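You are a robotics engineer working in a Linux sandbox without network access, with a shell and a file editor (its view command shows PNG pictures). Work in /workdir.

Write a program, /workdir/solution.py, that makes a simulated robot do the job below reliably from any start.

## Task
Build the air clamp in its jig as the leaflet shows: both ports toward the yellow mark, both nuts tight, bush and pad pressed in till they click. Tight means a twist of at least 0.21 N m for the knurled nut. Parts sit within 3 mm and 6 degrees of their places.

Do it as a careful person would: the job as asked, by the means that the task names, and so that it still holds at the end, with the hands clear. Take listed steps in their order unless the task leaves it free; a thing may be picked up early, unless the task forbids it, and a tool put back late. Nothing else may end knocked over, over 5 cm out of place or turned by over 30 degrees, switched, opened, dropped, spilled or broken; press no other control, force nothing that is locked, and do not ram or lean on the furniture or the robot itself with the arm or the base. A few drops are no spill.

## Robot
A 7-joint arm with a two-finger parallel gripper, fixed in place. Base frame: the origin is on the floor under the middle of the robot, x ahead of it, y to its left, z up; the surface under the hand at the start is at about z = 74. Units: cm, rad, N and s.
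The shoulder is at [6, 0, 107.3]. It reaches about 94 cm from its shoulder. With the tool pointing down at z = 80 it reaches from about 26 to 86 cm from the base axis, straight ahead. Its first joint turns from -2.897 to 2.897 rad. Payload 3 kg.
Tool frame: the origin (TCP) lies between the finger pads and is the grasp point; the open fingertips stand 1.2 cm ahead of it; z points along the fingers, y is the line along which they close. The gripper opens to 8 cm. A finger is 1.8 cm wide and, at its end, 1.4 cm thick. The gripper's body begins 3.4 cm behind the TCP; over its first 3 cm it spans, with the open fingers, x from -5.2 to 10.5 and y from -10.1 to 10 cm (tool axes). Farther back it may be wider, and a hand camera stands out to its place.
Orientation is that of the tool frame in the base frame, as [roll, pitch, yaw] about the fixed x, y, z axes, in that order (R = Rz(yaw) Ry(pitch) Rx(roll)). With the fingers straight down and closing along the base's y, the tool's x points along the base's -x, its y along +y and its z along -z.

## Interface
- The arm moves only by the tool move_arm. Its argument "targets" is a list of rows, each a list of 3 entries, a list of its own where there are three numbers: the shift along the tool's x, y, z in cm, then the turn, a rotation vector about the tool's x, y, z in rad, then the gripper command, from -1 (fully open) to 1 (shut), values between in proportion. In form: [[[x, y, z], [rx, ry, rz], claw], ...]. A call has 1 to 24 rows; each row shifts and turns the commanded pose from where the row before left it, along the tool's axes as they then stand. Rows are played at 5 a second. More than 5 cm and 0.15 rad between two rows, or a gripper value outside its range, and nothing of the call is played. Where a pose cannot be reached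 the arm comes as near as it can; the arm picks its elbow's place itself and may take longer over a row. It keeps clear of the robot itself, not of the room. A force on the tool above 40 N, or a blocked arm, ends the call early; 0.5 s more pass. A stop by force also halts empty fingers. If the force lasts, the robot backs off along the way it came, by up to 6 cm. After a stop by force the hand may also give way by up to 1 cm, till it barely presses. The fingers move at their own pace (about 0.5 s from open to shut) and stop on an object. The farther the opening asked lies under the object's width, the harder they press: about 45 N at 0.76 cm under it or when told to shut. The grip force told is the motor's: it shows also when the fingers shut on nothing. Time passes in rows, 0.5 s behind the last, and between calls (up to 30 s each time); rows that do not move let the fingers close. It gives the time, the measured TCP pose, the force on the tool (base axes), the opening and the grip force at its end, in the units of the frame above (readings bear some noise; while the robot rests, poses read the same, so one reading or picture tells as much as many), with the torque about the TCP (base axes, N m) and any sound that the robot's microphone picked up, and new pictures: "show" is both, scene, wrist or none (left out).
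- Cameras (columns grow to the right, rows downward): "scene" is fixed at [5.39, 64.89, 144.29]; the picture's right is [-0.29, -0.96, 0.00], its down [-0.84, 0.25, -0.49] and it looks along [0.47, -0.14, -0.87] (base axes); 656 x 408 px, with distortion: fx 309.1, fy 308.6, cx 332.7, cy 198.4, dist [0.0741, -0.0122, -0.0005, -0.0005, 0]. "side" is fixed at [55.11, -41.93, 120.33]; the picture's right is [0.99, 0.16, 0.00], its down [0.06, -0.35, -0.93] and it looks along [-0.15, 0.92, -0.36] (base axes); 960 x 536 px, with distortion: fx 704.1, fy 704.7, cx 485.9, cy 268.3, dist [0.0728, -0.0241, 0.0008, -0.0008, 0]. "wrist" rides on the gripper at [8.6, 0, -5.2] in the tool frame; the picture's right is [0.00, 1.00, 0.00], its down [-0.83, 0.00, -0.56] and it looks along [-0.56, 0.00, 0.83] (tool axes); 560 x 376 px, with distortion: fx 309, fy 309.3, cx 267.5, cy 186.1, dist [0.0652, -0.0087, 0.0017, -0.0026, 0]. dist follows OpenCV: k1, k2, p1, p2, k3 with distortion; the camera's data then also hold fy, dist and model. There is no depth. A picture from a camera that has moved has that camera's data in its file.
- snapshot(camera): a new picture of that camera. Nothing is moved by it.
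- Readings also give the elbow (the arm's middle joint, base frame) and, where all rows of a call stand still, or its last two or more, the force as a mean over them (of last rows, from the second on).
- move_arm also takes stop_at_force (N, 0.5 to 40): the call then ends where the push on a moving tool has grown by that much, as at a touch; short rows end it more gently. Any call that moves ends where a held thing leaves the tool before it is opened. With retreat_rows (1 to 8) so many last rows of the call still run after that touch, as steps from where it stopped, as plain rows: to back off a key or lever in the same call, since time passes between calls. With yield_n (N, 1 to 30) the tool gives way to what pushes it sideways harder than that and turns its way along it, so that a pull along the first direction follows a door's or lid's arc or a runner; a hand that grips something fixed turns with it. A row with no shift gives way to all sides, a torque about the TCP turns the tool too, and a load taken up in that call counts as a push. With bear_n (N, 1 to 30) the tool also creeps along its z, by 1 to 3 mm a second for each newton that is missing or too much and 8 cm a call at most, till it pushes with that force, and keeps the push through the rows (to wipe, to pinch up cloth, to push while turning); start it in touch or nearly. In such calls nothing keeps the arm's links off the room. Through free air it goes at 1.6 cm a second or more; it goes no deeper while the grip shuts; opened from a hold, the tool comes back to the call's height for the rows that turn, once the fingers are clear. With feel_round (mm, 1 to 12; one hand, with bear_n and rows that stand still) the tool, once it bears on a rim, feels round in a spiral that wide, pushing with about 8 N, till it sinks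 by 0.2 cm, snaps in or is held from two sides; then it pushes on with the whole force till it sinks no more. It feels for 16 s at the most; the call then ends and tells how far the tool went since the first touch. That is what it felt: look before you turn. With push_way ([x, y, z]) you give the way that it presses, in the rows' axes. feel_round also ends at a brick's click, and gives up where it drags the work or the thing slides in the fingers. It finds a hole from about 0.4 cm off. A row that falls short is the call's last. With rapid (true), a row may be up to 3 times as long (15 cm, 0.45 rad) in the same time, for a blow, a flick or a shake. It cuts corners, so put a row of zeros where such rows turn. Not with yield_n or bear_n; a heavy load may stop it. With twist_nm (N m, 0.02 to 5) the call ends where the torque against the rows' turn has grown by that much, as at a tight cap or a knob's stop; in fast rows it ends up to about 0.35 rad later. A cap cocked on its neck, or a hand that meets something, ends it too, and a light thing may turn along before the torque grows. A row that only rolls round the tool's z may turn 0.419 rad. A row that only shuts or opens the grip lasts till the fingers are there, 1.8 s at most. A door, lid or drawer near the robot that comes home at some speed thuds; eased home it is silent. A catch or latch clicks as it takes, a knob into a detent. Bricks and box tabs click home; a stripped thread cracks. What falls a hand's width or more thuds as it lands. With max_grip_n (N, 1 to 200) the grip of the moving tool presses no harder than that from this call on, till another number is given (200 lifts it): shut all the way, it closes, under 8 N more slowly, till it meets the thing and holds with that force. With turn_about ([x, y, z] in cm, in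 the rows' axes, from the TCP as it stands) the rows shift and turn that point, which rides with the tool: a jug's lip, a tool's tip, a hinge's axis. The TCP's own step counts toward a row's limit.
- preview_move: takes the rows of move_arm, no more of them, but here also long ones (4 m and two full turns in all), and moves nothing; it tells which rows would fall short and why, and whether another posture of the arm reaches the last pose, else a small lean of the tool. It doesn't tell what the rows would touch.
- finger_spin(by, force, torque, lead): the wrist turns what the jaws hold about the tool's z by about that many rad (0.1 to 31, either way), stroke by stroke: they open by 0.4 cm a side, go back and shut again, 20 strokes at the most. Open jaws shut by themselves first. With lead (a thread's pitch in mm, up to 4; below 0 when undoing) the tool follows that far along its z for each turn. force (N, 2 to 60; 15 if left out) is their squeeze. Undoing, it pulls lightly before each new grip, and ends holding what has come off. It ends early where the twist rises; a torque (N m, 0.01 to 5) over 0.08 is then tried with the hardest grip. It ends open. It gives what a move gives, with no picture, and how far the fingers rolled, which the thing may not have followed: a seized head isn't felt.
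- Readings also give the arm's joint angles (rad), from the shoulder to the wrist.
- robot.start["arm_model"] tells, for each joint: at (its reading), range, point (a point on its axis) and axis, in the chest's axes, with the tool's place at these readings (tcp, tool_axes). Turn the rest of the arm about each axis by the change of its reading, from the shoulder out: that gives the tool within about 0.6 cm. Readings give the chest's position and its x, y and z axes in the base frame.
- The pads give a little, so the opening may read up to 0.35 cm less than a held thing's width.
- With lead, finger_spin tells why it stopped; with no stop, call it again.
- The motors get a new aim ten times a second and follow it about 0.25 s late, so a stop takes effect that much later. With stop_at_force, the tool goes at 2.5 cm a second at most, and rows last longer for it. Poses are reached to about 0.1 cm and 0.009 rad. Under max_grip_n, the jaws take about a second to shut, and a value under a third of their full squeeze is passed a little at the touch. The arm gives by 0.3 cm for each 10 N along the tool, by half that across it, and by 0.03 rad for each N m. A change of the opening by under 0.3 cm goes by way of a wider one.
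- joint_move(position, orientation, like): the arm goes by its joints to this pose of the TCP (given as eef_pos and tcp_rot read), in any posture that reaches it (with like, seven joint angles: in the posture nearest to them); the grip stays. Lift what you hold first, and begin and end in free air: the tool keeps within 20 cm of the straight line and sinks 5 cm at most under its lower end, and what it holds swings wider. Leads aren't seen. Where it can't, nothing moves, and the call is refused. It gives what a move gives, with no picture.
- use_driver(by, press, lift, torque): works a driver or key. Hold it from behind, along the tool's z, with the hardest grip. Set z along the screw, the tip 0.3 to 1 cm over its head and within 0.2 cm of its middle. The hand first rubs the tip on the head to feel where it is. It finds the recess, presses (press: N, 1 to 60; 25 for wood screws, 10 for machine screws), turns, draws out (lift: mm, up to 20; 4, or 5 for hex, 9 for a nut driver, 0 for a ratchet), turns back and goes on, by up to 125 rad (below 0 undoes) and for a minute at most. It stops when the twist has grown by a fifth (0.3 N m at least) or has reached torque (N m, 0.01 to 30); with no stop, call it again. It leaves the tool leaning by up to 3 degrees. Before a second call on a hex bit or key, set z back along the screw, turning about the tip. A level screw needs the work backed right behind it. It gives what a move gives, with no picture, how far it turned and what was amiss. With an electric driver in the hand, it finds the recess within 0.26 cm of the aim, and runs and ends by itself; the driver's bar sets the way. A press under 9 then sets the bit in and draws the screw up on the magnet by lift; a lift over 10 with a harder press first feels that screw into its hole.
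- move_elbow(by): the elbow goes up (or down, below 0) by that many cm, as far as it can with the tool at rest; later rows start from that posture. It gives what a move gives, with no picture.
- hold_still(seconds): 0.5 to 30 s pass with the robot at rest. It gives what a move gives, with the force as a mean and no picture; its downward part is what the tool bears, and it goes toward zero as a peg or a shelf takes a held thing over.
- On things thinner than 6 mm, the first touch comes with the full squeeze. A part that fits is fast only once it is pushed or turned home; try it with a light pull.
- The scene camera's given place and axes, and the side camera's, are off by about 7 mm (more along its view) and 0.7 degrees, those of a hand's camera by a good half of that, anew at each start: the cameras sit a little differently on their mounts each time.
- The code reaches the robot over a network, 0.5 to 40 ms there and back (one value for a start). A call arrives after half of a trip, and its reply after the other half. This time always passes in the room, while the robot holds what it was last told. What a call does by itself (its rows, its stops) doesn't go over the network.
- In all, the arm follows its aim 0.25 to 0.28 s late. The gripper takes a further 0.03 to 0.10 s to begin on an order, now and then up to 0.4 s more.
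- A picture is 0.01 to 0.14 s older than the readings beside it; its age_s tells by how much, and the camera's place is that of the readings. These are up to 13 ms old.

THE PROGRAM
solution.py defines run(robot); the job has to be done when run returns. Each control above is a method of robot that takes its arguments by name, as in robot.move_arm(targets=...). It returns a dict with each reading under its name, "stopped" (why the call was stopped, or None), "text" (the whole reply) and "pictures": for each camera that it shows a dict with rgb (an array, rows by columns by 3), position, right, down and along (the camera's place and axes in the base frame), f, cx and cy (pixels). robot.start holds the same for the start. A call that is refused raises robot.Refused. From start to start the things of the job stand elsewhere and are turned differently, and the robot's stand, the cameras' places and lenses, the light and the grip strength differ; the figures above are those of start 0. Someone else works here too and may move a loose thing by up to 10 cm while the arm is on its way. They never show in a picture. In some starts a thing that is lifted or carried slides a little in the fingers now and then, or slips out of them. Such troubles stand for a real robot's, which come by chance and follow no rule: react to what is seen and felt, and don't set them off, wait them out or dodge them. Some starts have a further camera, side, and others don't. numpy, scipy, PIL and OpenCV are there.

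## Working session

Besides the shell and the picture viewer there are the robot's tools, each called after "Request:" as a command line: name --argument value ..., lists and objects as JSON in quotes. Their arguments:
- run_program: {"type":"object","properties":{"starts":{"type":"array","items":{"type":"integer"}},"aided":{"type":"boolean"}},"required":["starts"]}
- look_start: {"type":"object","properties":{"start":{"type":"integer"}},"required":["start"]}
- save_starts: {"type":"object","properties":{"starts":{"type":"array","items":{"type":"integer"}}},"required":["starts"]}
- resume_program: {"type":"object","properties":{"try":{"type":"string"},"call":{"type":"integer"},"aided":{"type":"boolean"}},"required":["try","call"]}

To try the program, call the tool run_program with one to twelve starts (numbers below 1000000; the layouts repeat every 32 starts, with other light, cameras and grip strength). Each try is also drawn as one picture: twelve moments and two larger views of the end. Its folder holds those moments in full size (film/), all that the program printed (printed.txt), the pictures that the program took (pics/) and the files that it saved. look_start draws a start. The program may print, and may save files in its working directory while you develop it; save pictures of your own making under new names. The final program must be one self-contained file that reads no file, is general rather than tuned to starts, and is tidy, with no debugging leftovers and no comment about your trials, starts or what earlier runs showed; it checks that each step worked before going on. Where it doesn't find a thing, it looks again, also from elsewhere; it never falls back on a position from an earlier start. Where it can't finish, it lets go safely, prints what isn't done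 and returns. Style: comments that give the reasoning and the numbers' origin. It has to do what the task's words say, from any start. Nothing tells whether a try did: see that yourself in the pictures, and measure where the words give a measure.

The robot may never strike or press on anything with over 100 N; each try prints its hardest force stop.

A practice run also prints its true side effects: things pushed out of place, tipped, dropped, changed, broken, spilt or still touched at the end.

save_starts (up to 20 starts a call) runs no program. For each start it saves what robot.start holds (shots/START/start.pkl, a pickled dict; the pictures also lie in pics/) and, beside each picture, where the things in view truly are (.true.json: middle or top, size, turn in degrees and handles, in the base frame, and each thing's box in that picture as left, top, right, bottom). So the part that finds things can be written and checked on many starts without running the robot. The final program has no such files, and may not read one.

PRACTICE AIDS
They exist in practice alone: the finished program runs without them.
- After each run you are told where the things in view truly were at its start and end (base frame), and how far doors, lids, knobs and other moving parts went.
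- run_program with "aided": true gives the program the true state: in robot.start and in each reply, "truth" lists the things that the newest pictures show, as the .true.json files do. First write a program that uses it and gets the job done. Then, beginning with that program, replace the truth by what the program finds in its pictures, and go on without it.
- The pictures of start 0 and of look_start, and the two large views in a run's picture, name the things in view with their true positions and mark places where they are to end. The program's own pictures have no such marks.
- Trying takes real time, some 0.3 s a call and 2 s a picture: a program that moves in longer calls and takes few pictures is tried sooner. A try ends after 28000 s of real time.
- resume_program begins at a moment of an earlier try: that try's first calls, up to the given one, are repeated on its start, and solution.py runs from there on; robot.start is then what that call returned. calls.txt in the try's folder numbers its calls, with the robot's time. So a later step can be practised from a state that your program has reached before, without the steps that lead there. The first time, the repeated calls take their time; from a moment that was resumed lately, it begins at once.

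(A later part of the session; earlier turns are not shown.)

```bash
cd /workdir; cat src/c_arm.py src/d_room.py src/e_plan.py
```

```text
# ----------------------------------------------------------------------------------------- arm

HEADING_RANGE = (-1.55, 3.3)    # heading less bearing that keeps joint 7 well within its range
SWIVELS = np.linspace(-0.5, 0.5, 5)          # of a raised elbow, about the line from shoulder to hand
SETTLE = 3                      # resting rows: the arm lags 0.3 s and a picture is 0.14 s old


def wrist_point(tool):
    """Where joints 5 and 6 meet: 20.7 behind the TCP and 8.8 toward the robot (from arm_model)."""
    z = tool.R[:, 2]
    outward = np.cross(polar(bearing(tool.p) + np.pi / 2), z)
    return tool.p - 20.7 * z + 8.8 * unit(outward)


def forearm_spheres(tool):
    """Middles of spheres that cover wrist and forearm, for each place that the elbow may take.

    The wrist lies on the elbow's side of the tool's axis, and the forearm bulges 8.2 along joint 6.
    The forearm's axis starts about 40.7 from the shoulder and 45 from the hand's hub (arm_model).
    """
    z = tool.R[:, 2]
    hub = tool.p - 20.7 * z
    span, out = np.linalg.norm(hub - SHOULDER), unit(hub - SHOULDER)
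    along, side = (span ** 2 + 40.7 ** 2 - 45.0 ** 2) / (2 * span), unit(np.cross(UP, out))
    aside = np.outer(np.cos(SWIVELS), np.cross(out, side)) + np.outer(np.sin(SWIVELS), side)
    elbows = SHOULDER + along * out + np.sqrt(max(40.7 ** 2 - along ** 2, 25.0)) * aside
    pins = unit(np.cross(z, elbows - hub))
    wrists = hub + 8.8 * np.cross(pins, z)
    back = unit(elbows - wrists)
    return np.vstack([hub, wrists, wrists + 8.2 * pins, wrists + 6.0 * pins + 11.0 * back, wrists + 22.0 * back])


def stretch(tool):
    """Shoulder to wrist; 71.9 with the arm straight (from arm_model)."""
    return float(np.linalg.norm(wrist_point(tool) - SHOULDER))


def pointing(tool):
    """The way that the fingers point: away from the shoulder, to the left of that, and up."""
    return turn_z(bearing(tool.p)).T @ tool.R[:, 2]


def twist_of(tool):
    """The heading relative to the bearing, on the branch that joint 7 allows."""
    middle = sum(HEADING_RANGE) / 2
    return middle + wrap(heading_of(tool.R) - bearing(tool.p) - middle)


class Arm:
    """Moves the tool to poses in the base frame. `aim` is the commanded pose, `tool` the measured."""

    def __init__(self, robot):
        self.robot, self.reading = robot, robot.start
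        self.mount = Mount(robot.start)
        self.aim, self.claw = self.tool, -1.0
        self.sounds = []
        self.stuck = False                           # a row has fallen short since the last unwinding

    @property
    def tool(self):
        return tool_pose(self.reading)

    @property
    def opening(self):
        return self.reading["opening"]

    @property
    def clicked(self):
        """Whether the last sound of a press fit was that of its going home."""
        return bool(self.sounds) and self.sounds[-1] != "pop"

    @property
    def leaning(self):
        """Whether a link of the arm touched something in the last call."""
        return "leant on" in self.reading.get("text", "")

    @property
    def flipped(self):
        """Whether joint 5 has turned the wrist over, as it does for a hand that points far out."""
        return abs(self.reading["joint angles"][4]) > np.pi / 2

    def play(self, poses, look=False, rest=0, **options):
        """Runs through the poses, a row each. Returns why it stopped early, or None."""
        poses = list(poses)
        poses += [poses[-1] if poses else self.aim] * max(rest, SETTLE * look)
        while poses:
            rows, first = [], self.aim
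            for pose in poses[:24]:
                step = self.aim.inverse() @ pose
                rows.append([step.p.tolist(), Rotation.from_matrix(step.R).as_rotvec().tolist(), self.claw])
                self.aim = Pose(pose.p, Rotation.from_matrix(pose.R).as_matrix())
            poses = poses[24:]
            if look and not poses:
                options["show"] = "wrist"
            self.reading = self.robot.move_arm(targets=rows, **options)
            heard = "".join(re.findall(r"heard:.*", self.reading["text"]))
            self.sounds += re.findall(r"snap|click|pop", heard)
            stopped, way = self.reading["stopped"], self.aim.p - first.p
            if "out of reach" in self.reading["text"]:
                stopped, self.stuck = stopped or "out of reach", True
            if stopped and "row's line" in stopped and way.any():      # the robot tells where its aim is now
                self.aim = Pose(first.p + way * ((self.tool.p - first.p) @ way) / (way @ way), self.aim.R)
            elif stopped:
                self.aim = self.tool
            if stopped:
                return stopped
        return None

    def reckon(self):
        """Rows are relative, so `aim` drifts on long ways. At rest in free air it is drawn to the tool."""
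        turn = Rotation.from_matrix(self.tool.R @ self.aim.R.T).as_rotvec()
        self.aim = self.aim.nudged(np.r_[0.7 * (self.tool.p - self.aim.p), 0.4 * turn])

    def raise_elbow(self):
        """The elbow stays where the last swing left it, maybe far out to a side; it belongs on top."""
        side = polar(bearing(self.tool.apply((0, 0, -20.7))) + np.pi / 2)
        if abs((self.reading["elbow"] - SHOULDER) @ side) > 7.0:     # 0.3 rad of swivel
            self.reading = self.robot.move_elbow(by=20.0)

    def unwind(self, height):
        """Goes by the joints into the plain posture: fingers down, elbow on top, joints 3 and 5 at zero."""
        direction = float(bearing(self.tool.p))
        for radius in (50.0, 58.0, 43.0):            # it may find no way to one of these
            with suppress(self.robot.Refused):
                self.reading = self.robot.joint_move(
                    position=(SHOULDER * (1, 1, 0) + polar(direction, radius) + UP * height).tolist(),
                    orientation=Rotation.from_matrix(tool_axes(direction)).as_euler("xyz").tolist(),
                    like=[direction, 0.0, 0.0, 2.2, 0.0, 1.2, 0.0])
                break
        self.aim, self.stuck = self.tool, False

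    def line(self, goal, step=3.0, start=None):
        """Poses along the straight way to the goal; rows stay within 5 cm and 0.15 rad."""
        start = start or self.aim
        turn = Rotation.from_matrix(goal.R @ start.R.T).as_rotvec()
        count = int(max(np.linalg.norm(goal.p - start.p) / step, np.linalg.norm(turn) / 0.12)) + 1
        return [start.nudged(np.r_[goal.p - start.p, turn] * k / count) for k in range(1, count + 1)]

    def swing(self, goal, start=None):
        """Poses round the shoulder to the goal, with the hand turning the way joint 7 can."""
        ends = []
        for pose in (start or self.aim, goal):
            lean = Rotation.from_matrix(tool_axes(heading_of(pose.R)).T @ pose.R).as_rotvec()
            ends.append(np.r_[bearing(pose.p), apart(pose.p, SHOULDER), pose.p[2], twist_of(pose), lean])
        a, b = ends
        way = np.hypot(np.linalg.norm(b[1:3] - a[1:3]), (b[0] - a[0]) * max(a[1], b[1]))
        turn = np.hypot(b[0] + b[3] - a[0] - a[3], np.linalg.norm(b[4:] - a[4:]))
        count = int(1.25 * max(way / 4.2, turn / 0.135)) + 1
        poses = []
        for k in range(1, count + 1):
            share = k / count
            s = a + (b - a) * (share - 0.2 * np.sin(2 * np.pi * share) / (2 * np.pi))   # eased ends
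            place = SHOULDER * (1, 1, 0) + polar(s[0], s[1]) + UP * s[2]
            poses.append(Pose(place, tool_axes(s[0] + s[3]) @ rotation(s[4:])))
        return poses

    def view(self, held=None):
        """A picture from where the arm rests, taken with the last move if that asked for one."""
        if "wrist" not in self.reading["pictures"] or self.reading["stopped"]:
            self.play([], look=True)
        return View(self.reading, self.mount, held)

    def set_opening(self, opening):
        """Takes effect with the next rows."""
        self.claw = float(np.clip(1.0 - opening / 4.0, -1.0, 1.0))

    def feel(self, goal, force, speed=2.5, **options):
        """Goes straight to the goal at `speed` cm/s; True if a touch of `force` ended that early.

        The last 5 mm go at 0.8 cm/s at most, so that a touch there is a soft one.
        """
        way = goal.p - self.aim.p
        poses = self.line(goal, min(speed, 0.8) / 5)
        if np.linalg.norm(way) > 0.7:
            near = goal.shifted(-0.5 * way / np.linalg.norm(way))
            poses = self.line(near, speed / 5) + self.line(goal, min(speed, 0.8) / 5, near)
        return bool(self.play(poses, stop_at_force=force, **options))

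    def roll(self, angle, step=0.4, **options):
        """Turns about the tool's z; positive is the way a nut goes on. Such rows may turn 0.419 rad."""
        count, start = int(abs(angle) / step) + 1, self.aim
        return self.play([start @ standing(0, 0, 0, angle * k / count) for k in range(1, count + 1)], **options)

    def trim(self, miss, within):
        """Friction leaves the arm up to 1 mm off its aim; the aim is set off till `miss()` is small."""
        for _ in range(5):
            if np.linalg.norm(miss()) < within or self.leaning:
                return
            self.play(self.line(self.aim.shifted(0.7 * miss())), rest=2)


# ---------------------------------------------------------------------------------------- room

def open_edges(view, parts, bench_z):
    """A view's edges at bench level, less those of the parts: a block may lie in line with a border."""
    places, normals, lengths = view.edges_on(bench_z)
    shown = view.clear(np.c_[places, np.full(len(places), bench_z + 0.15)], parts)
    return places[shown], normals[shown], lengths[shown]


def find_line(edges, origin, outward):
    """The nearest long straight edge, 12 to 60 cm from the origin in about that direction.

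    Returns a frame on it (y pointing outward) and the edge's points along it, or None.
    """
    (places, normals, lengths), bench_z = edges, origin[2]
    places, bins, best = places - origin[:2], np.arange(12.0, 60.0, 0.2), (0.0, None, None)
    for angle in outward + np.arange(-0.3, 0.3, 0.006):
        normal = polar(angle)[:2]
        aligned = np.abs(normals @ normal) > 0.98
        votes = np.convolve(np.histogram(places[aligned] @ normal, bins, weights=lengths[aligned])[0],
                            (1, 1, 1), "same")
        if votes.max() > best[0]:
            best = votes.max(), angle, bins[np.argmax(votes > 0.6 * votes.max())] + 0.2
    length, angle, distance = best
    if length < 12.0:
        return None
    frame = standing(*(origin + polar(angle, distance))[:2], bench_z, angle - np.pi / 2)
    local = frame.local(np.c_[places + origin[:2], np.full(len(places), bench_z)])
    on_line = (np.abs(local[:, 1]) < 0.4) & (np.abs(normals @ frame.R[:2, 1]) > 0.98)
    return frame, local[on_line, 0]


def sheet(frame, x0, x1, profile, radius):
    """Spheres covering the surface swept by a profile of (y, z) corners from x0 to x1."""
    section = np.vstack([np.linspace(a, b, int(np.hypot(*np.subtract(a, b)) / 1.5) + 2)
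                         for a, b in zip(profile, profile[1:])])
    points = np.array([(x, y, z) for x in np.linspace(x0, x1, int((x1 - x0) / 1.5) + 2) for y, z in section])
    return np.c_[frame.apply(points), np.full(len(points), radius)]


class Room:
    """The bench's borders and what stands on them: the leaflet behind, a cabinet at a side."""
    LEAFLET = (42.0, 19.3, 26.5)             # wide, leaning back, high
    CABINET = (1.7, 25.5)                    # its wall beyond the bench's edge, its top over the bench

    def __init__(self, views, jig, parts):
        self.z, self.borders, obstacles = jig.pose.p[2], [], [np.zeros((0, 4))]
        edges = [np.concatenate(column) for column in zip(*(open_edges(view, parts, self.z) for view in views))]
        for quarter in range(4):
            line = find_line(edges, jig.pose.p, jig.pose.yaw + quarter * np.pi / 2)
            if line is None:
                continue
            frame, along = line
            self.borders.append(frame)
            if quarter == 1:
                obstacles.append(self._leaflet(frame, along))
            elif quarter != 3:
                obstacles += self._cabinet(frame, views)
        self.spheres = np.vstack(obstacles)

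    def _leaflet(self, frame, along):
        """Covers every stretch of the leaflet's width that holds about all of the foot line."""
        width, depth, height = self.LEAFLET
        starts = np.arange(-60.0, 20.0, 0.5)
        held = ((along > starts[:, None]) & (along < starts[:, None] + width)).sum(1)
        likely = starts[held >= 0.98 * held.max()]
        return sheet(frame, likely.min(), likely.max() + width, [(0.0, 0.0), (depth, height)], 0.5)

    def _cabinet(self, frame, views):
        """A cabinet shows as blue just beyond the edge; its drawer handles stand 4 cm proud."""
        gap, height = self.CABINET
        along = np.arange(-45.0, 45.0)
        points = frame.apply(np.c_[along, np.full((len(along), 2), (2.5, 0.0))])
        blue = seen = 0
        for view in views:
            shown = view.clear(points)
            blue, seen = blue + shown * colours(view.sample(view.project(points)))["blue"], seen + shown
        there = along[blue > 0.5 * seen]
        if len(there) < 8:
            return []
        profile = [(gap, 0.0), (gap, height), (gap + 15.0, height)]
        return [sheet(frame, there.min() - 6.0, there.max() + 6.0, profile, 0.7)]

    def inset(self, points):
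        """How far inside the nearest border the points lie."""
        return np.min([-border.local(points)[..., 1] for border in self.borders]
                      + [np.full(np.shape(points)[:-1], 99.0)], axis=0)


# The hand in the tool's axes, from the given spans and from side pictures of it.
HAND = np.array([
    (-2.1, 2.1, -10.4, 10.4, -5.0, -PALM), (-2.7, 2.7, -10.4, 10.4, -7.0, -5.0),
    (-3.2, 3.2, -10.4, 10.4, -10.0, -7.0), (-5.2, -2.6, -1.5, 1.5, -7.8, -4.4),          # body, plug
    (7.3, 10.8, -1.3, 1.3, -7.5, -4.2), (3.0, 7.3, -1.3, 1.3, -10.0, -5.5),              # camera, stalk
    (-4.5, 4.5, -4.5, 4.5, -16.0, -10.0), (-3.0, 3.0, -10.0, 11.0, -16.0, -10.0)])       # flange, cable
HAND_CORNERS = np.array([(box[i], box[j], box[k]) for box in HAND for i in (0, 1) for j in (2, 3) for k in (4, 5)])
WRIST_RADIUS = 5.5


def box_gap(boxes, spheres):
    """Least distance between boxes and spheres (x, y, z, radius) in the same axes."""
    if not len(spheres):
        return np.inf
    boxes = np.asarray(boxes)[:, None]
    out = np.maximum(boxes[..., 0::2] - spheres[:, :3], spheres[:, :3] - boxes[..., 1::2])
    distance = np.linalg.norm(np.maximum(out, 0), axis=2) + np.minimum(out.max(2), 0)
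    return float((distance - spheres[:, 3]).min())


def spheres_in(frame, spheres, reach):
    local = np.c_[frame.local(spheres[:, :3]), spheres[:, 3]]
    return local[np.abs(local[:, :3]).max(1) < reach]


def tips_height(tool):
    return tool.apply([(-PAD_HALF, 0, TIP), (PAD_HALF, 0, TIP)])[:, 2].min()


def clearance(tool, opening, spheres, bench_z, own=None):
    """Least gap between hand or wrist and the obstacles. `own` is the part between the fingers."""
    every = spheres if own is None else np.vstack([spheres, own])
    links = forearm_spheres(tool)
    tall = every[every[:, 2] > links[:, 2].min() - WRIST_RADIUS - 3.0]
    if own is not None:     # the grip sets how low the fingertips go; only what is higher is in their way
        spheres = spheres[spheres[:, 2] > tips_height(tool)]
    return min(box_gap(finger_boxes(opening), spheres_in(tool, spheres, 10.0)),
               box_gap(HAND, spheres_in(tool, every, 18.0)),
               tool.apply(HAND_CORNERS)[:, 2].min() - bench_z,
               links[:, 2].min() - WRIST_RADIUS - bench_z,
               (np.linalg.norm(tall[:, None, :3] - links, axis=2) - tall[:, 3:]).min(initial=99) - WRIST_RADIUS)


# --------------------------------------------------------------------------------------- grips

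LEANS = (0.0, -0.15, 0.15, -0.3, 0.3, -0.45, 0.45, -0.6, 0.6)
TIGHT = 0.25                    # least clearance that is accepted


class Grip:
    """How a kind of part is held: across `width`, the fingertips `tips` above its underside.

    A round part is gripped on its axis from any side. A block is gripped at one of its `spots`
    along its length, with the hand at one of `turns` to it. `play` is the gap at each open finger.
    A part that has fallen over is gripped at `waist` along its axis.
    """

    def __init__(self, width, tips, play=0.6, leans=LEANS, spots=(0.0,), turns=None, waist=None):
        self.width, self.tips, self.play, self.waist = width, tips, play, waist
        self.leans, self.spots, self.turns = leans, spots, turns

    def tool(self, spot, turn, lean):
        """In the part's axes. A leaning finger reaches lowest with one corner, so the grip moves toward that."""
        R = tool_axes(turn, lean)
        anchor = np.array([PAD_HALF * np.clip(lean / 0.785, -1, 1), 0.0, TIP])
        rise = (PAD_HALF - abs(anchor[0])) * np.sin(abs(lean))
        return Pose((spot, 0.0, self.tips + rise) - R @ anchor, R)

    def ways(self, pose):
        """Each way to hold the part: what stays the same while it is carried, the tool, a cost."""
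        for lean, spot in product(self.leans, self.spots):
            for turn, cost in self.turns or [(k * np.pi / 18, 0.0) for k in range(36)]:
                yield (lean, spot, turn) if self.turns else lean, pose @ self.tool(spot, turn, lean), cost + 0.8 * abs(lean)


GRIPS = {
    # The body cannot be reached between the tie rods, so the block is lifted by one of them;
    # closing along the line of the rods lets the pads, not friction, bear its overhang.
    "rear block": Grip(0.76, 10.4, 0.8, LEANS[:7], (-TIE, TIE),
                       [(side + off, abs(off)) for side in (-np.pi / 2, np.pi / 2) for off in (0, -0.4, 0.4)]),
    # 3 cm off the middle the fingers miss the port and the hand's body misses the piston rod.
    "front block": Grip(4.96, 0.8, 0.6, LEANS, (-3.1, 3.1), [(0.0, 0.0), (np.pi, 0.0)]),
    # Only a hand that leans far gets down between the tie rods.
    "ring": Grip(3.0, 0.12, 0.5, LEANS + (-0.85,), waist=0.4),
    "barrel": Grip(4.66, 6.3, waist=6.0),
    "piston": Grip(1.16, 9.8, 0.8, waist=5.0),
    "spacer": Grip(2.4, 0.9, waist=1.3),
    "bush": Grip(2.64, 1.65, waist=1.85),
    "washer": Grip(2.3, 0.07, 0.5, waist=0.2),
    "nut": Grip(2.96, 1.1, 0.5, waist=1.35),         # the fingertips stay above the jig's plate and the bush
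    "pad": Grip(2.6, 0.6, waist=1.3),
}


def reachable(tool, sideways=0.47):
    """Within the arm's stretch, off the robot's own body, and with the wrist joints mid-range."""
    outward, aside, _ = pointing(tool)
    spare = 0.3 * (outward > 0.6)                    # pointing far out, joint 5 takes over part of the turn
    return (stretch(tool) < 71.0 and apart(wrist_point(tool), SHOULDER) > 22.0 and abs(aside) < sideways
            and HEADING_RANGE[0] <= twist_of(tool) <= HEADING_RANGE[1] + spare)


def worth(gap):
    """Half a cm of clearance covers the errors; more is welcome but counts for little."""
    return np.interp(gap, (0.0, 0.5, 2.0), (0.0, 0.6, 0.85))


def grip_options(part, pose, play, spheres, bench_z):
    """For the part standing at `pose`: the best tool pose for each way of holding it, with a merit."""
    grip, own, options = GRIPS[part.kind], part.spheres(pose), {}
    spheres = spheres[np.hypot(*(spheres[:, :2] - pose.p[:2]).T) < 48.0]
    for key, tool, cost in grip.ways(pose):
        cost += 0.03 * abs(twist_of(tool) - sum(HEADING_RANGE) / 2)
        if not reachable(tool) or (key in options and options[key][0] >= worth(np.inf) - cost):
            continue
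        gap = clearance(tool, grip.width + 2 * play, spheres, bench_z, own)
        merit = worth(gap) - cost
        if gap > TIGHT and (key not in options or merit > options[key][0]):
            options[key] = merit, tool
    return options


def pairings(take, put):
    """The ways of holding that suit both ends of a carry, best first: (merit, take pose, put pose)."""
    pairs = [(min(take[key][0], put[key][0]) + 0.2 * max(take[key][0], put[key][0]), take[key][1], put[key][1])
             for key in take if key in put]
    return sorted(pairs, key=lambda pair: -pair[0])


def cross_grips(part, spheres, bench_z):
    """Tool poses, with merits, that take a fallen round part across its axis at all kinds of lean.

    It is best held in the pads' front half; beside a step only their end or a corner gets at it.
    A flat part may also be taken askew, as the closing fingers square it.
    """
    grip, own, options = GRIPS[part.kind], part.spheres(), {}
    flat = part.shape.high[2] < part.shape.high[0]
    for side, lean in product(range(36), (-0.88, -0.6, -0.3, 0.0, 0.25, 0.46)):      # the ends: just off the bench
        R = tool_axes(part.azimuth + side * np.pi / 18, lean)
        skew = abs(R[:, 1] @ part.pose.R[:, 2])
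        if skew > 0.1 + 0.4 * flat:
            continue
        for aside, ahead in ((0.0, 0.55), (0.0, 0.95), (0.6, 0.95), (-0.6, 0.95), (0.0, TIP)):
            tool = Pose(part.pose.apply(UP * grip.waist) - R @ (aside, 0.0, ahead), R)
            tool = tool.shifted(UP * max(part.floor + 0.1 - tips_height(tool), 0.0))
            gap = clearance(tool, grip.width + 2 * grip.play, spheres, bench_z, own) if reachable(tool) else 0.0
            if gap > TIGHT:
                options[side, lean] = worth(gap) - ahead ** 2 - abs(aside) / 2 - 2 * skew, tool
                break
    return options


def shove(part, spheres, bench_z):
    """Start and end of a stroke with the shut fingertips that moves a part by 2 cm toward open space.

    It is pushed near its top and best along its axis: that way it topples or slides, and does not roll.
    """
    own, walls, ways = part.spheres(), spheres[spheres[:, 2] > part.floor + 0.3], []
    level = own[:, 2].max() - 0.5
    upper, turns = own[own[:, 2] > level, :3], np.arange(12) * np.pi / 6
    for turn, heading, lean in product(turns, turns, GRIPS["ring"].leans):
        way, R = polar(part.azimuth + turn), tool_axes(part.azimuth + heading, lean)
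        tool = Pose(upper[np.argmin(upper @ way)] - TIP * R[:, 2], R)
        ends = [tool.shifted(UP * (level - tips_height(tool)) + along * way) for along in (-2.2, 0.8)]
        gap = min(clearance(end, 0.0, spheres, bench_z, own) if reachable(end) else 0.0 for end in ends)
        if gap > TIGHT:
            room = np.hypot(*(walls[:, :3] - part.middle - 2.0 * way)[:, :2].T).min()
            ways.append((worth(gap) + 0.4 * min(room, 4.0) - 0.5 * abs(np.sin(turn)) - 0.5 * abs(lean), ends))
    if not ways:
        raise Trouble("the " + part.kind + " has lodged where the fingers cannot get at it")
    return max(ways, key=lambda way: way[0])[1]


def landing(part, holds, places, spheres, bench_z):
    """The best way to put a part down, as near upright as it will go: (hold, its pose, tool).

    `holds` are poses of the part in the hand, with merits. Leaning the hand the other way tips the part
    by up to 1.3 rad at bench level, and one let go within 0.33 rad of a rest drops into that.
    """
    ways = []
    for (merit, hold), lean in product(holds, np.arange(-1.2, 0.5, 0.04)):
        tilt = Pose(R=tool_axes(0.0, lean) @ hold.R).tilt
        rest = min(RESTS.get(part.kind, (0,)), key=lambda rest: abs(rest - tilt))
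        ways.append((abs(rest - tilt) > 0.33, rest + 2 * abs(rest - tilt) - 0.4 * merit, hold, lean))
    for _, _, hold, lean in sorted(ways, key=lambda way: way[:2]):
        # Not a twist of half a turn: a hand that lies low and points straight out brings joint 5 to its end.
        for twist, place in product((0.0, 0.5, -0.5, 1.0, -1.0, 1.6, 2.2, 2.7), places):
            pose = part.shape.laid(place, tool_axes(bearing(place) + twist, lean) @ hold.R)
            tool = pose @ hold.inverse()
            drop = UP * max(bench_z + 0.05 - tips_height(tool), 0.0)             # the fingertips may get there first
            tool = tool.shifted(drop)
            if drop[2] > 0.9 or tool.apply(HAND_CORNERS)[:, 2].min() < bench_z + TIGHT:
                break
            own = part.spheres(pose.shifted(drop))
            if reachable(tool, 1.0) and clearance(tool, 8.0, spheres, bench_z, own) > TIGHT:
                return hold, pose.shifted(drop), tool
    raise Trouble("there is no way to put the " + part.kind + " down")
```

```bash
cd /workdir; cat src/f_job.py
```

```text
# ------------------------------------------------------------------------------------ handling

KINDS = ["rear block", "front block", "barrel", "piston", "ring", "ring", "spacer", "bush", "nut", "nut",
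         "pad", "holder"]
CLEAR_Z = 30.0                  # over the bench: the fingers then pass over leaflet and cabinet
PEGS, PEG_SEAT = (-2.2, 2.2), 1.8            # where the washers lie on their holder


class Worker:
    """Knows where the parts are; fetches, carries and puts them down."""

    def __init__(self, robot):
        self.robot, self.arm = robot, Arm(robot)
        self.bench_z, self.room, self.jig, self.held = BENCH_Z, None, None, None
        self.parts, self.wanted = [], list(KINDS)

    def loose(self, kind):
        return [part for part in self.parts if part.kind == kind and not part.fitted]

    def missing(self):
        kinds = list(self.wanted)
        for part in self.parts:
            if part.kind in kinds:
                kinds.remove(part.kind)
        return kinds

    # ---- looking

    def look(self):
        return self.arm.view(self.held)

    def look_from(self, tool):
        """For views from high up; one that falls a little short does as well."""
        self.straighten(tool)
        stopped = self.arm.play(self.arm.swing(tool), look=True)
        if stopped and not self.arm.stuck:
            raise Trouble("stopped while looking round: " + stopped)
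        self.arm.reckon()
        return self.look()

    def over(self, direction, radius, height=33.0):
        """Tipped back by 0.3 rad, the camera looks nearly straight down."""
        place = SHOULDER * (1, 1, 0) + polar(direction, radius) + UP * (self.bench_z + height)
        return Pose(place, tool_axes(direction, -0.3))

    def aimed_at(self, point, twist, lean, distance):
        R = tool_axes(bearing(point) + twist, lean)
        camera = Pose(R=R) @ self.arm.mount.pose
        return Pose(point - distance * camera.R[:, 2] - camera.p, R)

    def overview(self, shift=0.0):
        """Seven overlapping views of the bench round the jig; `shift` gives other standpoints."""
        middle = bearing(self.jig.pose.p) + 0.15 * shift
        return [self.look_from(self.over(middle + turn, radius - 5 * abs(shift))) for turn, radius in
                ((-0.5, 46), (0, 44), (0.5, 46), (0.45, 66), (0.15, 66), (-0.15, 66), (-0.45, 66))]

    def rise(self, height):
        aim = self.arm.aim
        self.arm.play(self.arm.line(aim.shifted(UP * max(self.bench_z + height - aim.p[2], 0.0)), 2.5))

    def survey(self):
        """Finds the jig, calibrates the camera on it, then finds the parts and the bench's borders."""
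        self.rise(36.0)
        start = bearing(self.arm.tool.p)
        for radius, turn in [(r, t) for r in (52, 64, 42) for t in (0.0, 0.5, -0.5, 1.0, -1.0, 1.5, -1.5)]:
            self.jig = find_jig(self.look_from(self.over(start + turn, radius, 36.0)), self.bench_z)
            if self.jig:
                break
        else:
            raise Trouble("the jig was not found")
        self.jig.fitted, self.parts = True, [self.jig]
        views = self.overview()
        # Seen with the hand turned all ways, the jig shows up the error of the camera's mount.
        close = [self.look_from(self.aimed_at(self.jig.pose.p + UP, *how)) for how in
                 ((-1.3, 0.0, 29), (0, -0.35, 26), (1.5, -0.1, 28), (3.0, -0.5, 26), (2.6, 0.05, 30))]
        fit([self.jig], close, freedom=(1, 1, 0.1, 0, 0, 0.2), search=16, radii=(4, 3, 3, 2, 1.5),
            mount_freedom=(0.4,) * 3 + (0.012,) * 3)
        views += close
        for _ in range(3):
            self.find_missing(views)
            fit(self.parts, views, self.parts, freedom=(1, 1, 0.05, 0, 0, 0.2), search=0, radii=(2, 2, 1.5, 1.5),
                mount_freedom=(0.2,) * 3 + (0.006,) * 3)
            self.parts = [part for part in self.parts if part.fitted or support(part, views, self.parts)[0] > 0.62]
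            if not self.missing():
                break
        self.bench_z = float(np.median([part.pose.p[2] for part in self.parts]))
        for part in self.parts:
            part.pose.p[2] = self.bench_z
        self.room = Room(views, self.jig, self.parts)
        if self.missing():
            self.search()
        self.wanted += ["washer"] * len(PEGS)
        self.parts += [Part("washer", Pose(), peg) for peg in PEGS]
        self.follow_holder()

    def find_missing(self, views):
        self.parts += find_parts(self.missing(), views, Plan(self.jig.pose.p, 50.0, 0.15), self.bench_z, self.parts)

    def follow_holder(self):
        """Black on black, the washers hardly show; they are where their holder's pegs are."""
        for part in self.loose("washer"):
            if part.peg:
                part.pose = self.loose("holder")[0].pose @ standing(part.peg, 0, PEG_SEAT)

    def check_pegs(self):
        """A washer may have dropped back onto a peg. It shows 0.6 of its outline there, a bare peg 0.25."""
        holder = self.loose("holder")[0]
        views = self.views_of(holder.middle, 21.0)
        fit([holder], views, self.parts)
        for peg in set(PEGS) - {part.peg for part in self.parts}:
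            washer = Part("washer", holder.pose @ standing(peg, 0, PEG_SEAT), peg)
            if "washer" in self.missing() and support(washer, views, self.parts)[0] > 0.42:
                self.parts.append(washer)

    def gone(self, part, views):
        """Whether a loose part's place is in plain view, and the part is not there."""
        if part.fitted or part.held or part.peg:
            return False
        score, seen = support(part, views, self.parts)
        return seen > 0.7 and score < 0.3

    def floors(self):
        """The bench and the other level faces that a dropped part may lie on: (height, test for points)."""
        def over(part):
            return lambda points: (np.abs(part.pose.local(points)[..., :2]) < FACES[part.kind][:2]).all(-1)

        return [(self.bench_z, lambda points: self.room.inset(points) > 0.6)] + [
            (part.pose.p[2] + FACES[part.kind][2], over(part))
            for part in self.parts if part.kind in FACES and part.pose.tilt < ASKEW]

    def views_of(self, point, nearest):
        """Views of a point from three sides, each from as near as the hand has room."""
        spheres, views = self.obstacles(), []
        for twist in (-1.0, 0.9, 2.8):
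            tools = (self.aimed_at(point, twist, lean, distance)
                     for distance in np.arange(nearest, 50.0, 3.0) for lean in (0.0, -0.3, 0.3))
            tool = next((t for t in tools if reachable(t) and clearance(t, 8.0, spheres, self.bench_z) > 2.0), None)
            if tool:
                with suppress(Mishap):
                    self.travel(tool, 8.0)
                views.append(self.look())
        return views

    def examine(self, guess):
        """Finds out from close by whether a part is about there, and how it lies."""
        self.parts.append(guess)                     # the hand has to keep off it
        views = self.views_of(guess.middle, 20.0 + guess.shape.reach)
        self.parts.remove(guess)
        if guess.kind in RESTS:
            plan = Plan(guess.middle, 3.0 + guess.shape.reach, 0.15)
            places = stray_places(guess.kind, views, plan, self.floors(), self.parts)
            part = recognise(guess, places[:2], views, self.parts)
        else:
            part = recognise_block(guess, views, self.parts)
        if part:
            self.parts.append(part)
        return part

    def search(self, near=None):
        """Looks for what has been moved or dropped: round `near`, all over the bench, on the jig, and again."""
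        plan, tried = Plan(self.jig.pose.p, 50.0, 0.15), []
        self.rise(CLEAR_Z)
        for shift in (None, 0.0, "jig", 1.0, -1.0)[near is None:]:
            if shift is None:
                radius = np.clip(apart(near, SHOULDER) - 6.0, 38.0, 66.0)
                views = [self.look_from(self.over(bearing(near) + side / radius, radius - back, CLEAR_Z))
                         for side, back in ((-11.0, 0.0), (0.0, 6.0), (11.0, 0.0))]
            else:
                views = self.views_of(self.jig.pose.p + UP * 5.0, 30.0) if shift == "jig" else self.overview(shift)
            self.parts = [part for part in self.parts if not self.gone(part, views)]
            self.parts += find_parts([kind for kind in self.missing() if kind not in RESTS], views, plan,
                                     self.bench_z, self.parts)
            if "washer" in self.missing() and self.loose("holder") and shift in (None, 0.0):
                self.check_pegs()
            for kind in [kind for kind in GRIPS if kind in self.missing()]:
                guesses = find_parts([kind], views, plan, self.bench_z, self.parts)
                guesses += [Part(kind, Pose(place)) for place in stray_places(kind, views, plan, self.floors(), self.parts)]
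                fresh = (guess for guess in guesses if kind in self.missing()
                         and all(apart(guess.pose.p, place) > 1.5 for other, place in tried if other == kind))
                for guess in islice(fresh, 3):
                    tried.append((kind, guess.pose.p))
                    self.examine(guess)
            self.rise(CLEAR_Z)
            if not self.missing():
                return self.follow_holder()
        raise Trouble("not found: " + ", ".join(self.missing()))

    # ---- moving

    def obstacles(self, without=(), extra=()):
        """Spheres on everything that stands. The hand comes from above, so it cannot go under an overhang."""
        found = [self.room.spheres]
        for part in [*self.parts, *extra]:
            if not part.held and part not in without:
                drops = np.arange(0.0, max(part.floor - self.bench_z, 0.1), 2.5)
                found += [part.spheres(part.pose.shifted(-UP * drop)) for drop in drops]
        return np.vstack(found)

    def straighten(self, goal):
        """From a joint's end or a flipped wrist, rows may not find the way back; a joint move does."""
        arm = self.arm
        if arm.stuck or (arm.flipped and pointing(goal)[0] < 0.4):
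            self.rise(CLEAR_Z + 5.0)                 # it may sink by 5 cm on the way
            arm.unwind(self.bench_z + CLEAR_Z + 5.0)

    def route(self, goal):
        """The pose to rise to, and the swing from there to over the goal: as low as hand and load can pass."""
        aim, spheres = self.arm.aim, self.obstacles()

        def free(tool):
            gap = clearance(tool, 8.0, spheres, self.bench_z)
            if self.held:
                shape = self.held.shape
                body = np.c_[shape.low, shape.high].reshape(1, 6)
                gap = min(gap, box_gap(body, spheres_in(tool @ self.held.pose, spheres, 20.0)))
            return gap > 1.8

        z = max(min(aim.p[2], self.bench_z + 20.0), goal.p[2])
        while True:
            start = Pose([*aim.p[:2], max(z, aim.p[2])], aim.R)
            across = self.arm.swing(Pose([*goal.p[:2], z], goal.R), start)
            if z >= self.bench_z + CLEAR_Z or all(map(free, across)):
                return start, across
            z += 2.0

    def travel(self, goal, opening=None):
        """Up, round and down to the goal; a second time, from the plain posture, if the arm gets stuck."""
        arm = self.arm
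        for _ in range(2):
            self.straighten(goal)
            start, across = self.route(goal)
            stopped = arm.play(arm.line(start, 2.5), rest=1)
            if opening:                              # only now: lower down the fingers may lack the room
                arm.set_opening(opening)
            stopped = stopped or arm.play(across, rest=1)
            if not stopped:
                arm.raise_elbow()
                stopped = arm.play(arm.line(goal, 1.6), look=True)
            if not arm.stuck:
                break
        if stopped or arm.leaning:
            raise Mishap("stopped on the way: " + (stopped or "the arm touched something"))
        arm.reckon()

    # ---- taking

    def options(self, part, pose, play=None, without=(), extra=()):
        spheres = self.obstacles([part, *without], extra)
        if pose.tilt > ASKEW and part.kind in RESTS:
            return cross_grips(part, spheres, self.bench_z)
        return grip_options(part, pose, play or GRIPS[part.kind].play, spheres, self.bench_z)

    def movable(self):
        return [part for part in self.parts if part.kind in GRIPS and not part.fitted and part.pose.tilt < ASKEW]

    def make_room(self, part, pose, play=None):
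        """The ways to hold the part at `pose`; loose parts that leave it none are first moved aside."""
        options = self.options(part, pose, play)
        if options:
            return options
        movable = [other for other in self.movable() if other is not part]
        tools = [tool for _, tool in sorted(self.options(part, pose, play, movable).values(), key=lambda o: -o[0])]
        if not tools:
            raise Trouble("there is no room for the hand at the " + part.kind)

        def gap(tool, other, there):
            return clearance(tool, GRIPS[part.kind].width + 1.6, other.spheres(there), -np.inf)

        tool = min(tools, key=lambda tool: sum(gap(tool, other, other.pose) < 0.5 for other in movable))
        for other in movable:
            if gap(tool, other, other.pose) < 0.5:
                self.restage(other, lambda there, _: gap(tool, other, there) > 2.5)
        return self.options(part, pose, play)

    def restage(self, part, suits):
        """Carries a part to the roomiest place for which suits(pose, ways to hold it there) holds."""
        take = self.options(part, part.pose)
        turns = (0.0,) if GRIPS[part.kind].turns is None else (0.0, np.pi, np.pi / 2, -np.pi / 2)
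        for place, turn in product(self.free_places(part)[:40], turns):
            pose = standing(*place, bearing(place) + turn)
            there = self.options(part, pose)
            pairs = pairings(take, there)
            if pairs and suits(pose, there):
                self.pick(part, pairs[0][1])
                return self.set_down(pose, pairs[0][2])
        raise Trouble("there is no place to put the " + part.kind)

    def stand_up(self, part):
        """Tips a fallen part toward upright; one that lies upside down needs this twice."""
        if not self.options(part, part.pose, None, self.movable()):
            return self.dislodge(part)
        holds = [(merit, tool.inverse() @ part.pose) for merit, tool in self.make_room(part, part.pose).values()]
        hold, pose, tool = landing(part, holds, self.free_places(part)[:12], self.obstacles([part]), self.bench_z)
        self.pick(part, part.pose @ hold.inverse())
        self.set_down(pose, tool)
        self.settle(part)

    def dislodge(self, part):
        """Pushes a part that no grip gets at off whatever it leans on, and finds it again."""
        start, end = shove(part, self.obstacles([part]), self.bench_z)
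        self.travel(start.shifted(UP * 5.0), 0.1)
        self.arm.feel(start, 6.0)
        self.arm.feel(end, 8.0, 1.5, rest=2)
        self.arm.feel(self.arm.aim.shifted(UP * 5.0), 10.0)
        self.parts.remove(part)
        self.search(part.middle)

    def settle(self, part):
        """A round part that was let go askew is looked at anew: it may have dropped either way, or rolled."""
        if part.kind in RESTS:
            self.parts.remove(part)
            tilt = min(RESTS[part.kind], key=lambda rest: abs(rest - part.pose.tilt))
            if not self.examine(resting(part.kind, np.r_[part.middle[:2], self.bench_z], tilt, part.azimuth)):
                self.search(part.pose.p)

    def fetch(self, kind, put):
        """Takes a loose part in one of the ways that `put` offers; returns the tool pose for putting it.

        Where no way of holding it suits both places, it is first set down somewhere roomier.
        """
        for _ in range(3):
            takes = [(part, self.options(part, part.pose)) for part in self.loose(kind)]
            choices = [(*pair, part) for part, take in takes for pair in pairings(take, put)[:1]]
            if choices:
                _, take, tool, part = max(choices, key=lambda choice: choice[0])
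                self.pick(part, take)
                return tool
            part, take = max(takes, key=lambda entry: len(entry[1]))
            if take:
                self.restage(part, lambda _, there: any(there[key][0] > put[key][0] - 0.3 for key in put if key in there))
            else:
                self.make_room(part, part.pose)
        raise Trouble("there is no way to carry the " + kind)

    def free_places(self, part):
        """Places on the bench in easy reach and well inside its borders, the roomiest first."""
        spheres, middle = self.obstacles([part]), bearing(self.jig.pose.p)
        places = [SHOULDER * (1, 1, 0) + polar(middle + turn, radius) + UP * self.bench_z
                  for turn in np.arange(-0.6, 0.61, 0.08) for radius in range(42, 70, 4)]
        room = [min(np.hypot(*(spheres[:, :2] - place[:2]).T).min(), self.room.inset(place) - 2.0, 12.0)
                - 0.03 * apart(place, part.world(self.arm.tool).p) for place in places]
        return [places[k] for k in np.argsort(room)[::-1]]

    def locate(self, part, views, search):
        """Refits a part that is about to be taken, and makes sure that it is there."""
        shown = self.loose("holder")[0] if part.peg else part
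        fit([shown], views, self.parts, search=search)
        if support(shown, views[-1:], self.parts)[0] < 0.35:
            self.parts.remove(shown)
            raise Mishap("the " + shown.kind + " is not where it was")
        self.follow_holder()

    def pick(self, part, tool):
        arm, grip = self.arm, GRIPS[part.kind]
        offset = part.pose.inverse() @ tool.shifted(-0.22 * UP * bool(part.peg))     # room for a deeper grip
        self.travel(tool.shifted(UP * 7.0), grip.width + 2 * grip.play)
        views = [self.look()]
        self.locate(part, views, 10)
        goal = part.pose @ offset
        if arm.feel(goal, 6.0, look=True) or arm.leaning:
            if arm.tool.p[2] > goal.p[2] + 0.3 or arm.leaning:
                raise Mishap("the arm touched something on its way to the " + part.kind)
            offset = part.pose.inverse() @ Pose([*goal.p[:2], arm.tool.p[2] + 0.05], goal.R)
        views.append(self.look())
        self.locate(part, views, 0)
        arm.trim(lambda: (part.pose @ offset).p - arm.tool.p, 0.1)
        arm.claw = 1.0
        arm.play([], rest=3)
        if not -0.45 < arm.opening - grip.width < 0.2:
            arm.set_opening(grip.width + 2 * grip.play)
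            arm.play([], rest=3)
            self.parts.remove(part)
            raise Mishap("the fingers missed the " + part.kind)
        part.pose, part.held, part.peg, self.held = arm.tool.inverse() @ part.pose, True, None, part
        arm.play(arm.line(arm.aim.shifted(UP * 3.0), 1.0), look=True)
        self.measure_held(self.look())

    def holding(self):
        return self.arm.opening > GRIPS[self.held.kind].width - 0.6

    def measure_held(self, view):
        """One picture tells little of depth and tilt, so these are kept unless the part has plainly slid."""
        part, before = self.held, self.held.pose
        if not self.holding():
            raise Mishap("the " + part.kind + " slipped out")
        fit([part], [view], self.parts, (0.3, 0.3, 0.3, 0.1, 0.1, 0.02), search=16)
        slid, score = part.pose, support(part, [view], self.parts)[0]
        part.pose = before
        fit([part], [view], self.parts, (0.1, 0.1, 0, 0.01, 0.01, 0.01), search=8)
        gain = score - support(part, [view], self.parts)[0]
        if gain > (-0.03 if abs(before.local(slid.p)[2]) > 0.25 else 0.15):
            part.pose = slid
        view.carried = [Part(part.kind, part.world(view.tool))]
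        if (before.inverse() @ part.pose).tilt > 0.1:
            raise Mishap("the " + part.kind + " has tipped in the fingers")

    # ---- putting

    def tool_for(self, pose, planned):
        """The tool pose near the planned one that brings the held part to this pose."""
        part = self.held
        if GRIPS[part.kind].turns is None:           # a round part may be turned any way
            axis = (planned @ part.pose).R[:, 2]
            pose = Pose(pose.p, rotation(np.cross(axis, pose.R[:, 2])) @ (planned @ part.pose).R)
        return pose @ part.pose.inverse()

    def height(self):
        return self.held.world(self.arm.tool).p[2]

    def lower(self, z, force=6.0, speed=1.2):
        """Lowers the held part by feel until its underside is at z; True if it touched before."""
        return self.arm.feel(self.arm.aim.shifted(UP * (z - self.height())), force, speed, rest=2)

    def let_go(self, pose, play=0.3):
        """Takes the load off the part, opens the fingers and rises; the part is then at about `pose`."""
        arm, part = self.arm, self.held
        if arm.aim.p[2] < arm.tool.p[2] - 0.12:
            arm.play([Pose([*arm.aim.p[:2], arm.tool.p[2]], arm.aim.R)], rest=1)
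        arm.set_opening(GRIPS[part.kind].width + 2 * play)
        arm.play([], rest=2)
        part.pose, part.held, self.held = pose, False, None
        if arm.feel(arm.aim.shifted(UP * 5.0), 10.0, look=True):
            raise Mishap("the hand caught on something as it left the " + part.kind)

    def set_down(self, pose, planned):
        """Puts the held part on the bench."""
        self.travel(self.tool_for(pose.shifted(UP * 2.0), planned))
        self.measure_held(self.look())
        sink = tips_height(self.arm.tool) - self.bench_z         # the fingertips may reach below the part
        self.lower(max(pose.p[2] - 0.4, self.height() - sink), 4.0)
        self.let_go(Pose([*self.held.world(self.arm.tool).p[:2], pose.p[2]], pose.R), 0.5)

    def empty_hand(self):
        """Puts down what the hand still holds; what has slipped out counts as missing."""
        arm, part = self.arm, self.held
        arm.play([], rest=3)
        if part and self.holding():
            _, pose, tool = landing(part, [(0.0, part.pose)], self.free_places(part)[:12], self.obstacles(), self.bench_z)
            self.set_down(pose, tool)
            self.settle(part)
        elif part:
            self.parts.remove(part)
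            self.held = None

    def recover(self):
        """After a mishap: empties the hand, finds out anew where things are and stands up what has fallen."""
        near = self.arm.tool.p
        self.empty_hand()
        self.search(near)
        for _ in range(6):
            fallen = [part for part in self.parts if part.pose.tilt > ASKEW]
            if not fallen:
                return
            self.stand_up(fallen[0])
        raise Trouble("a fallen part does not stay upright")
```

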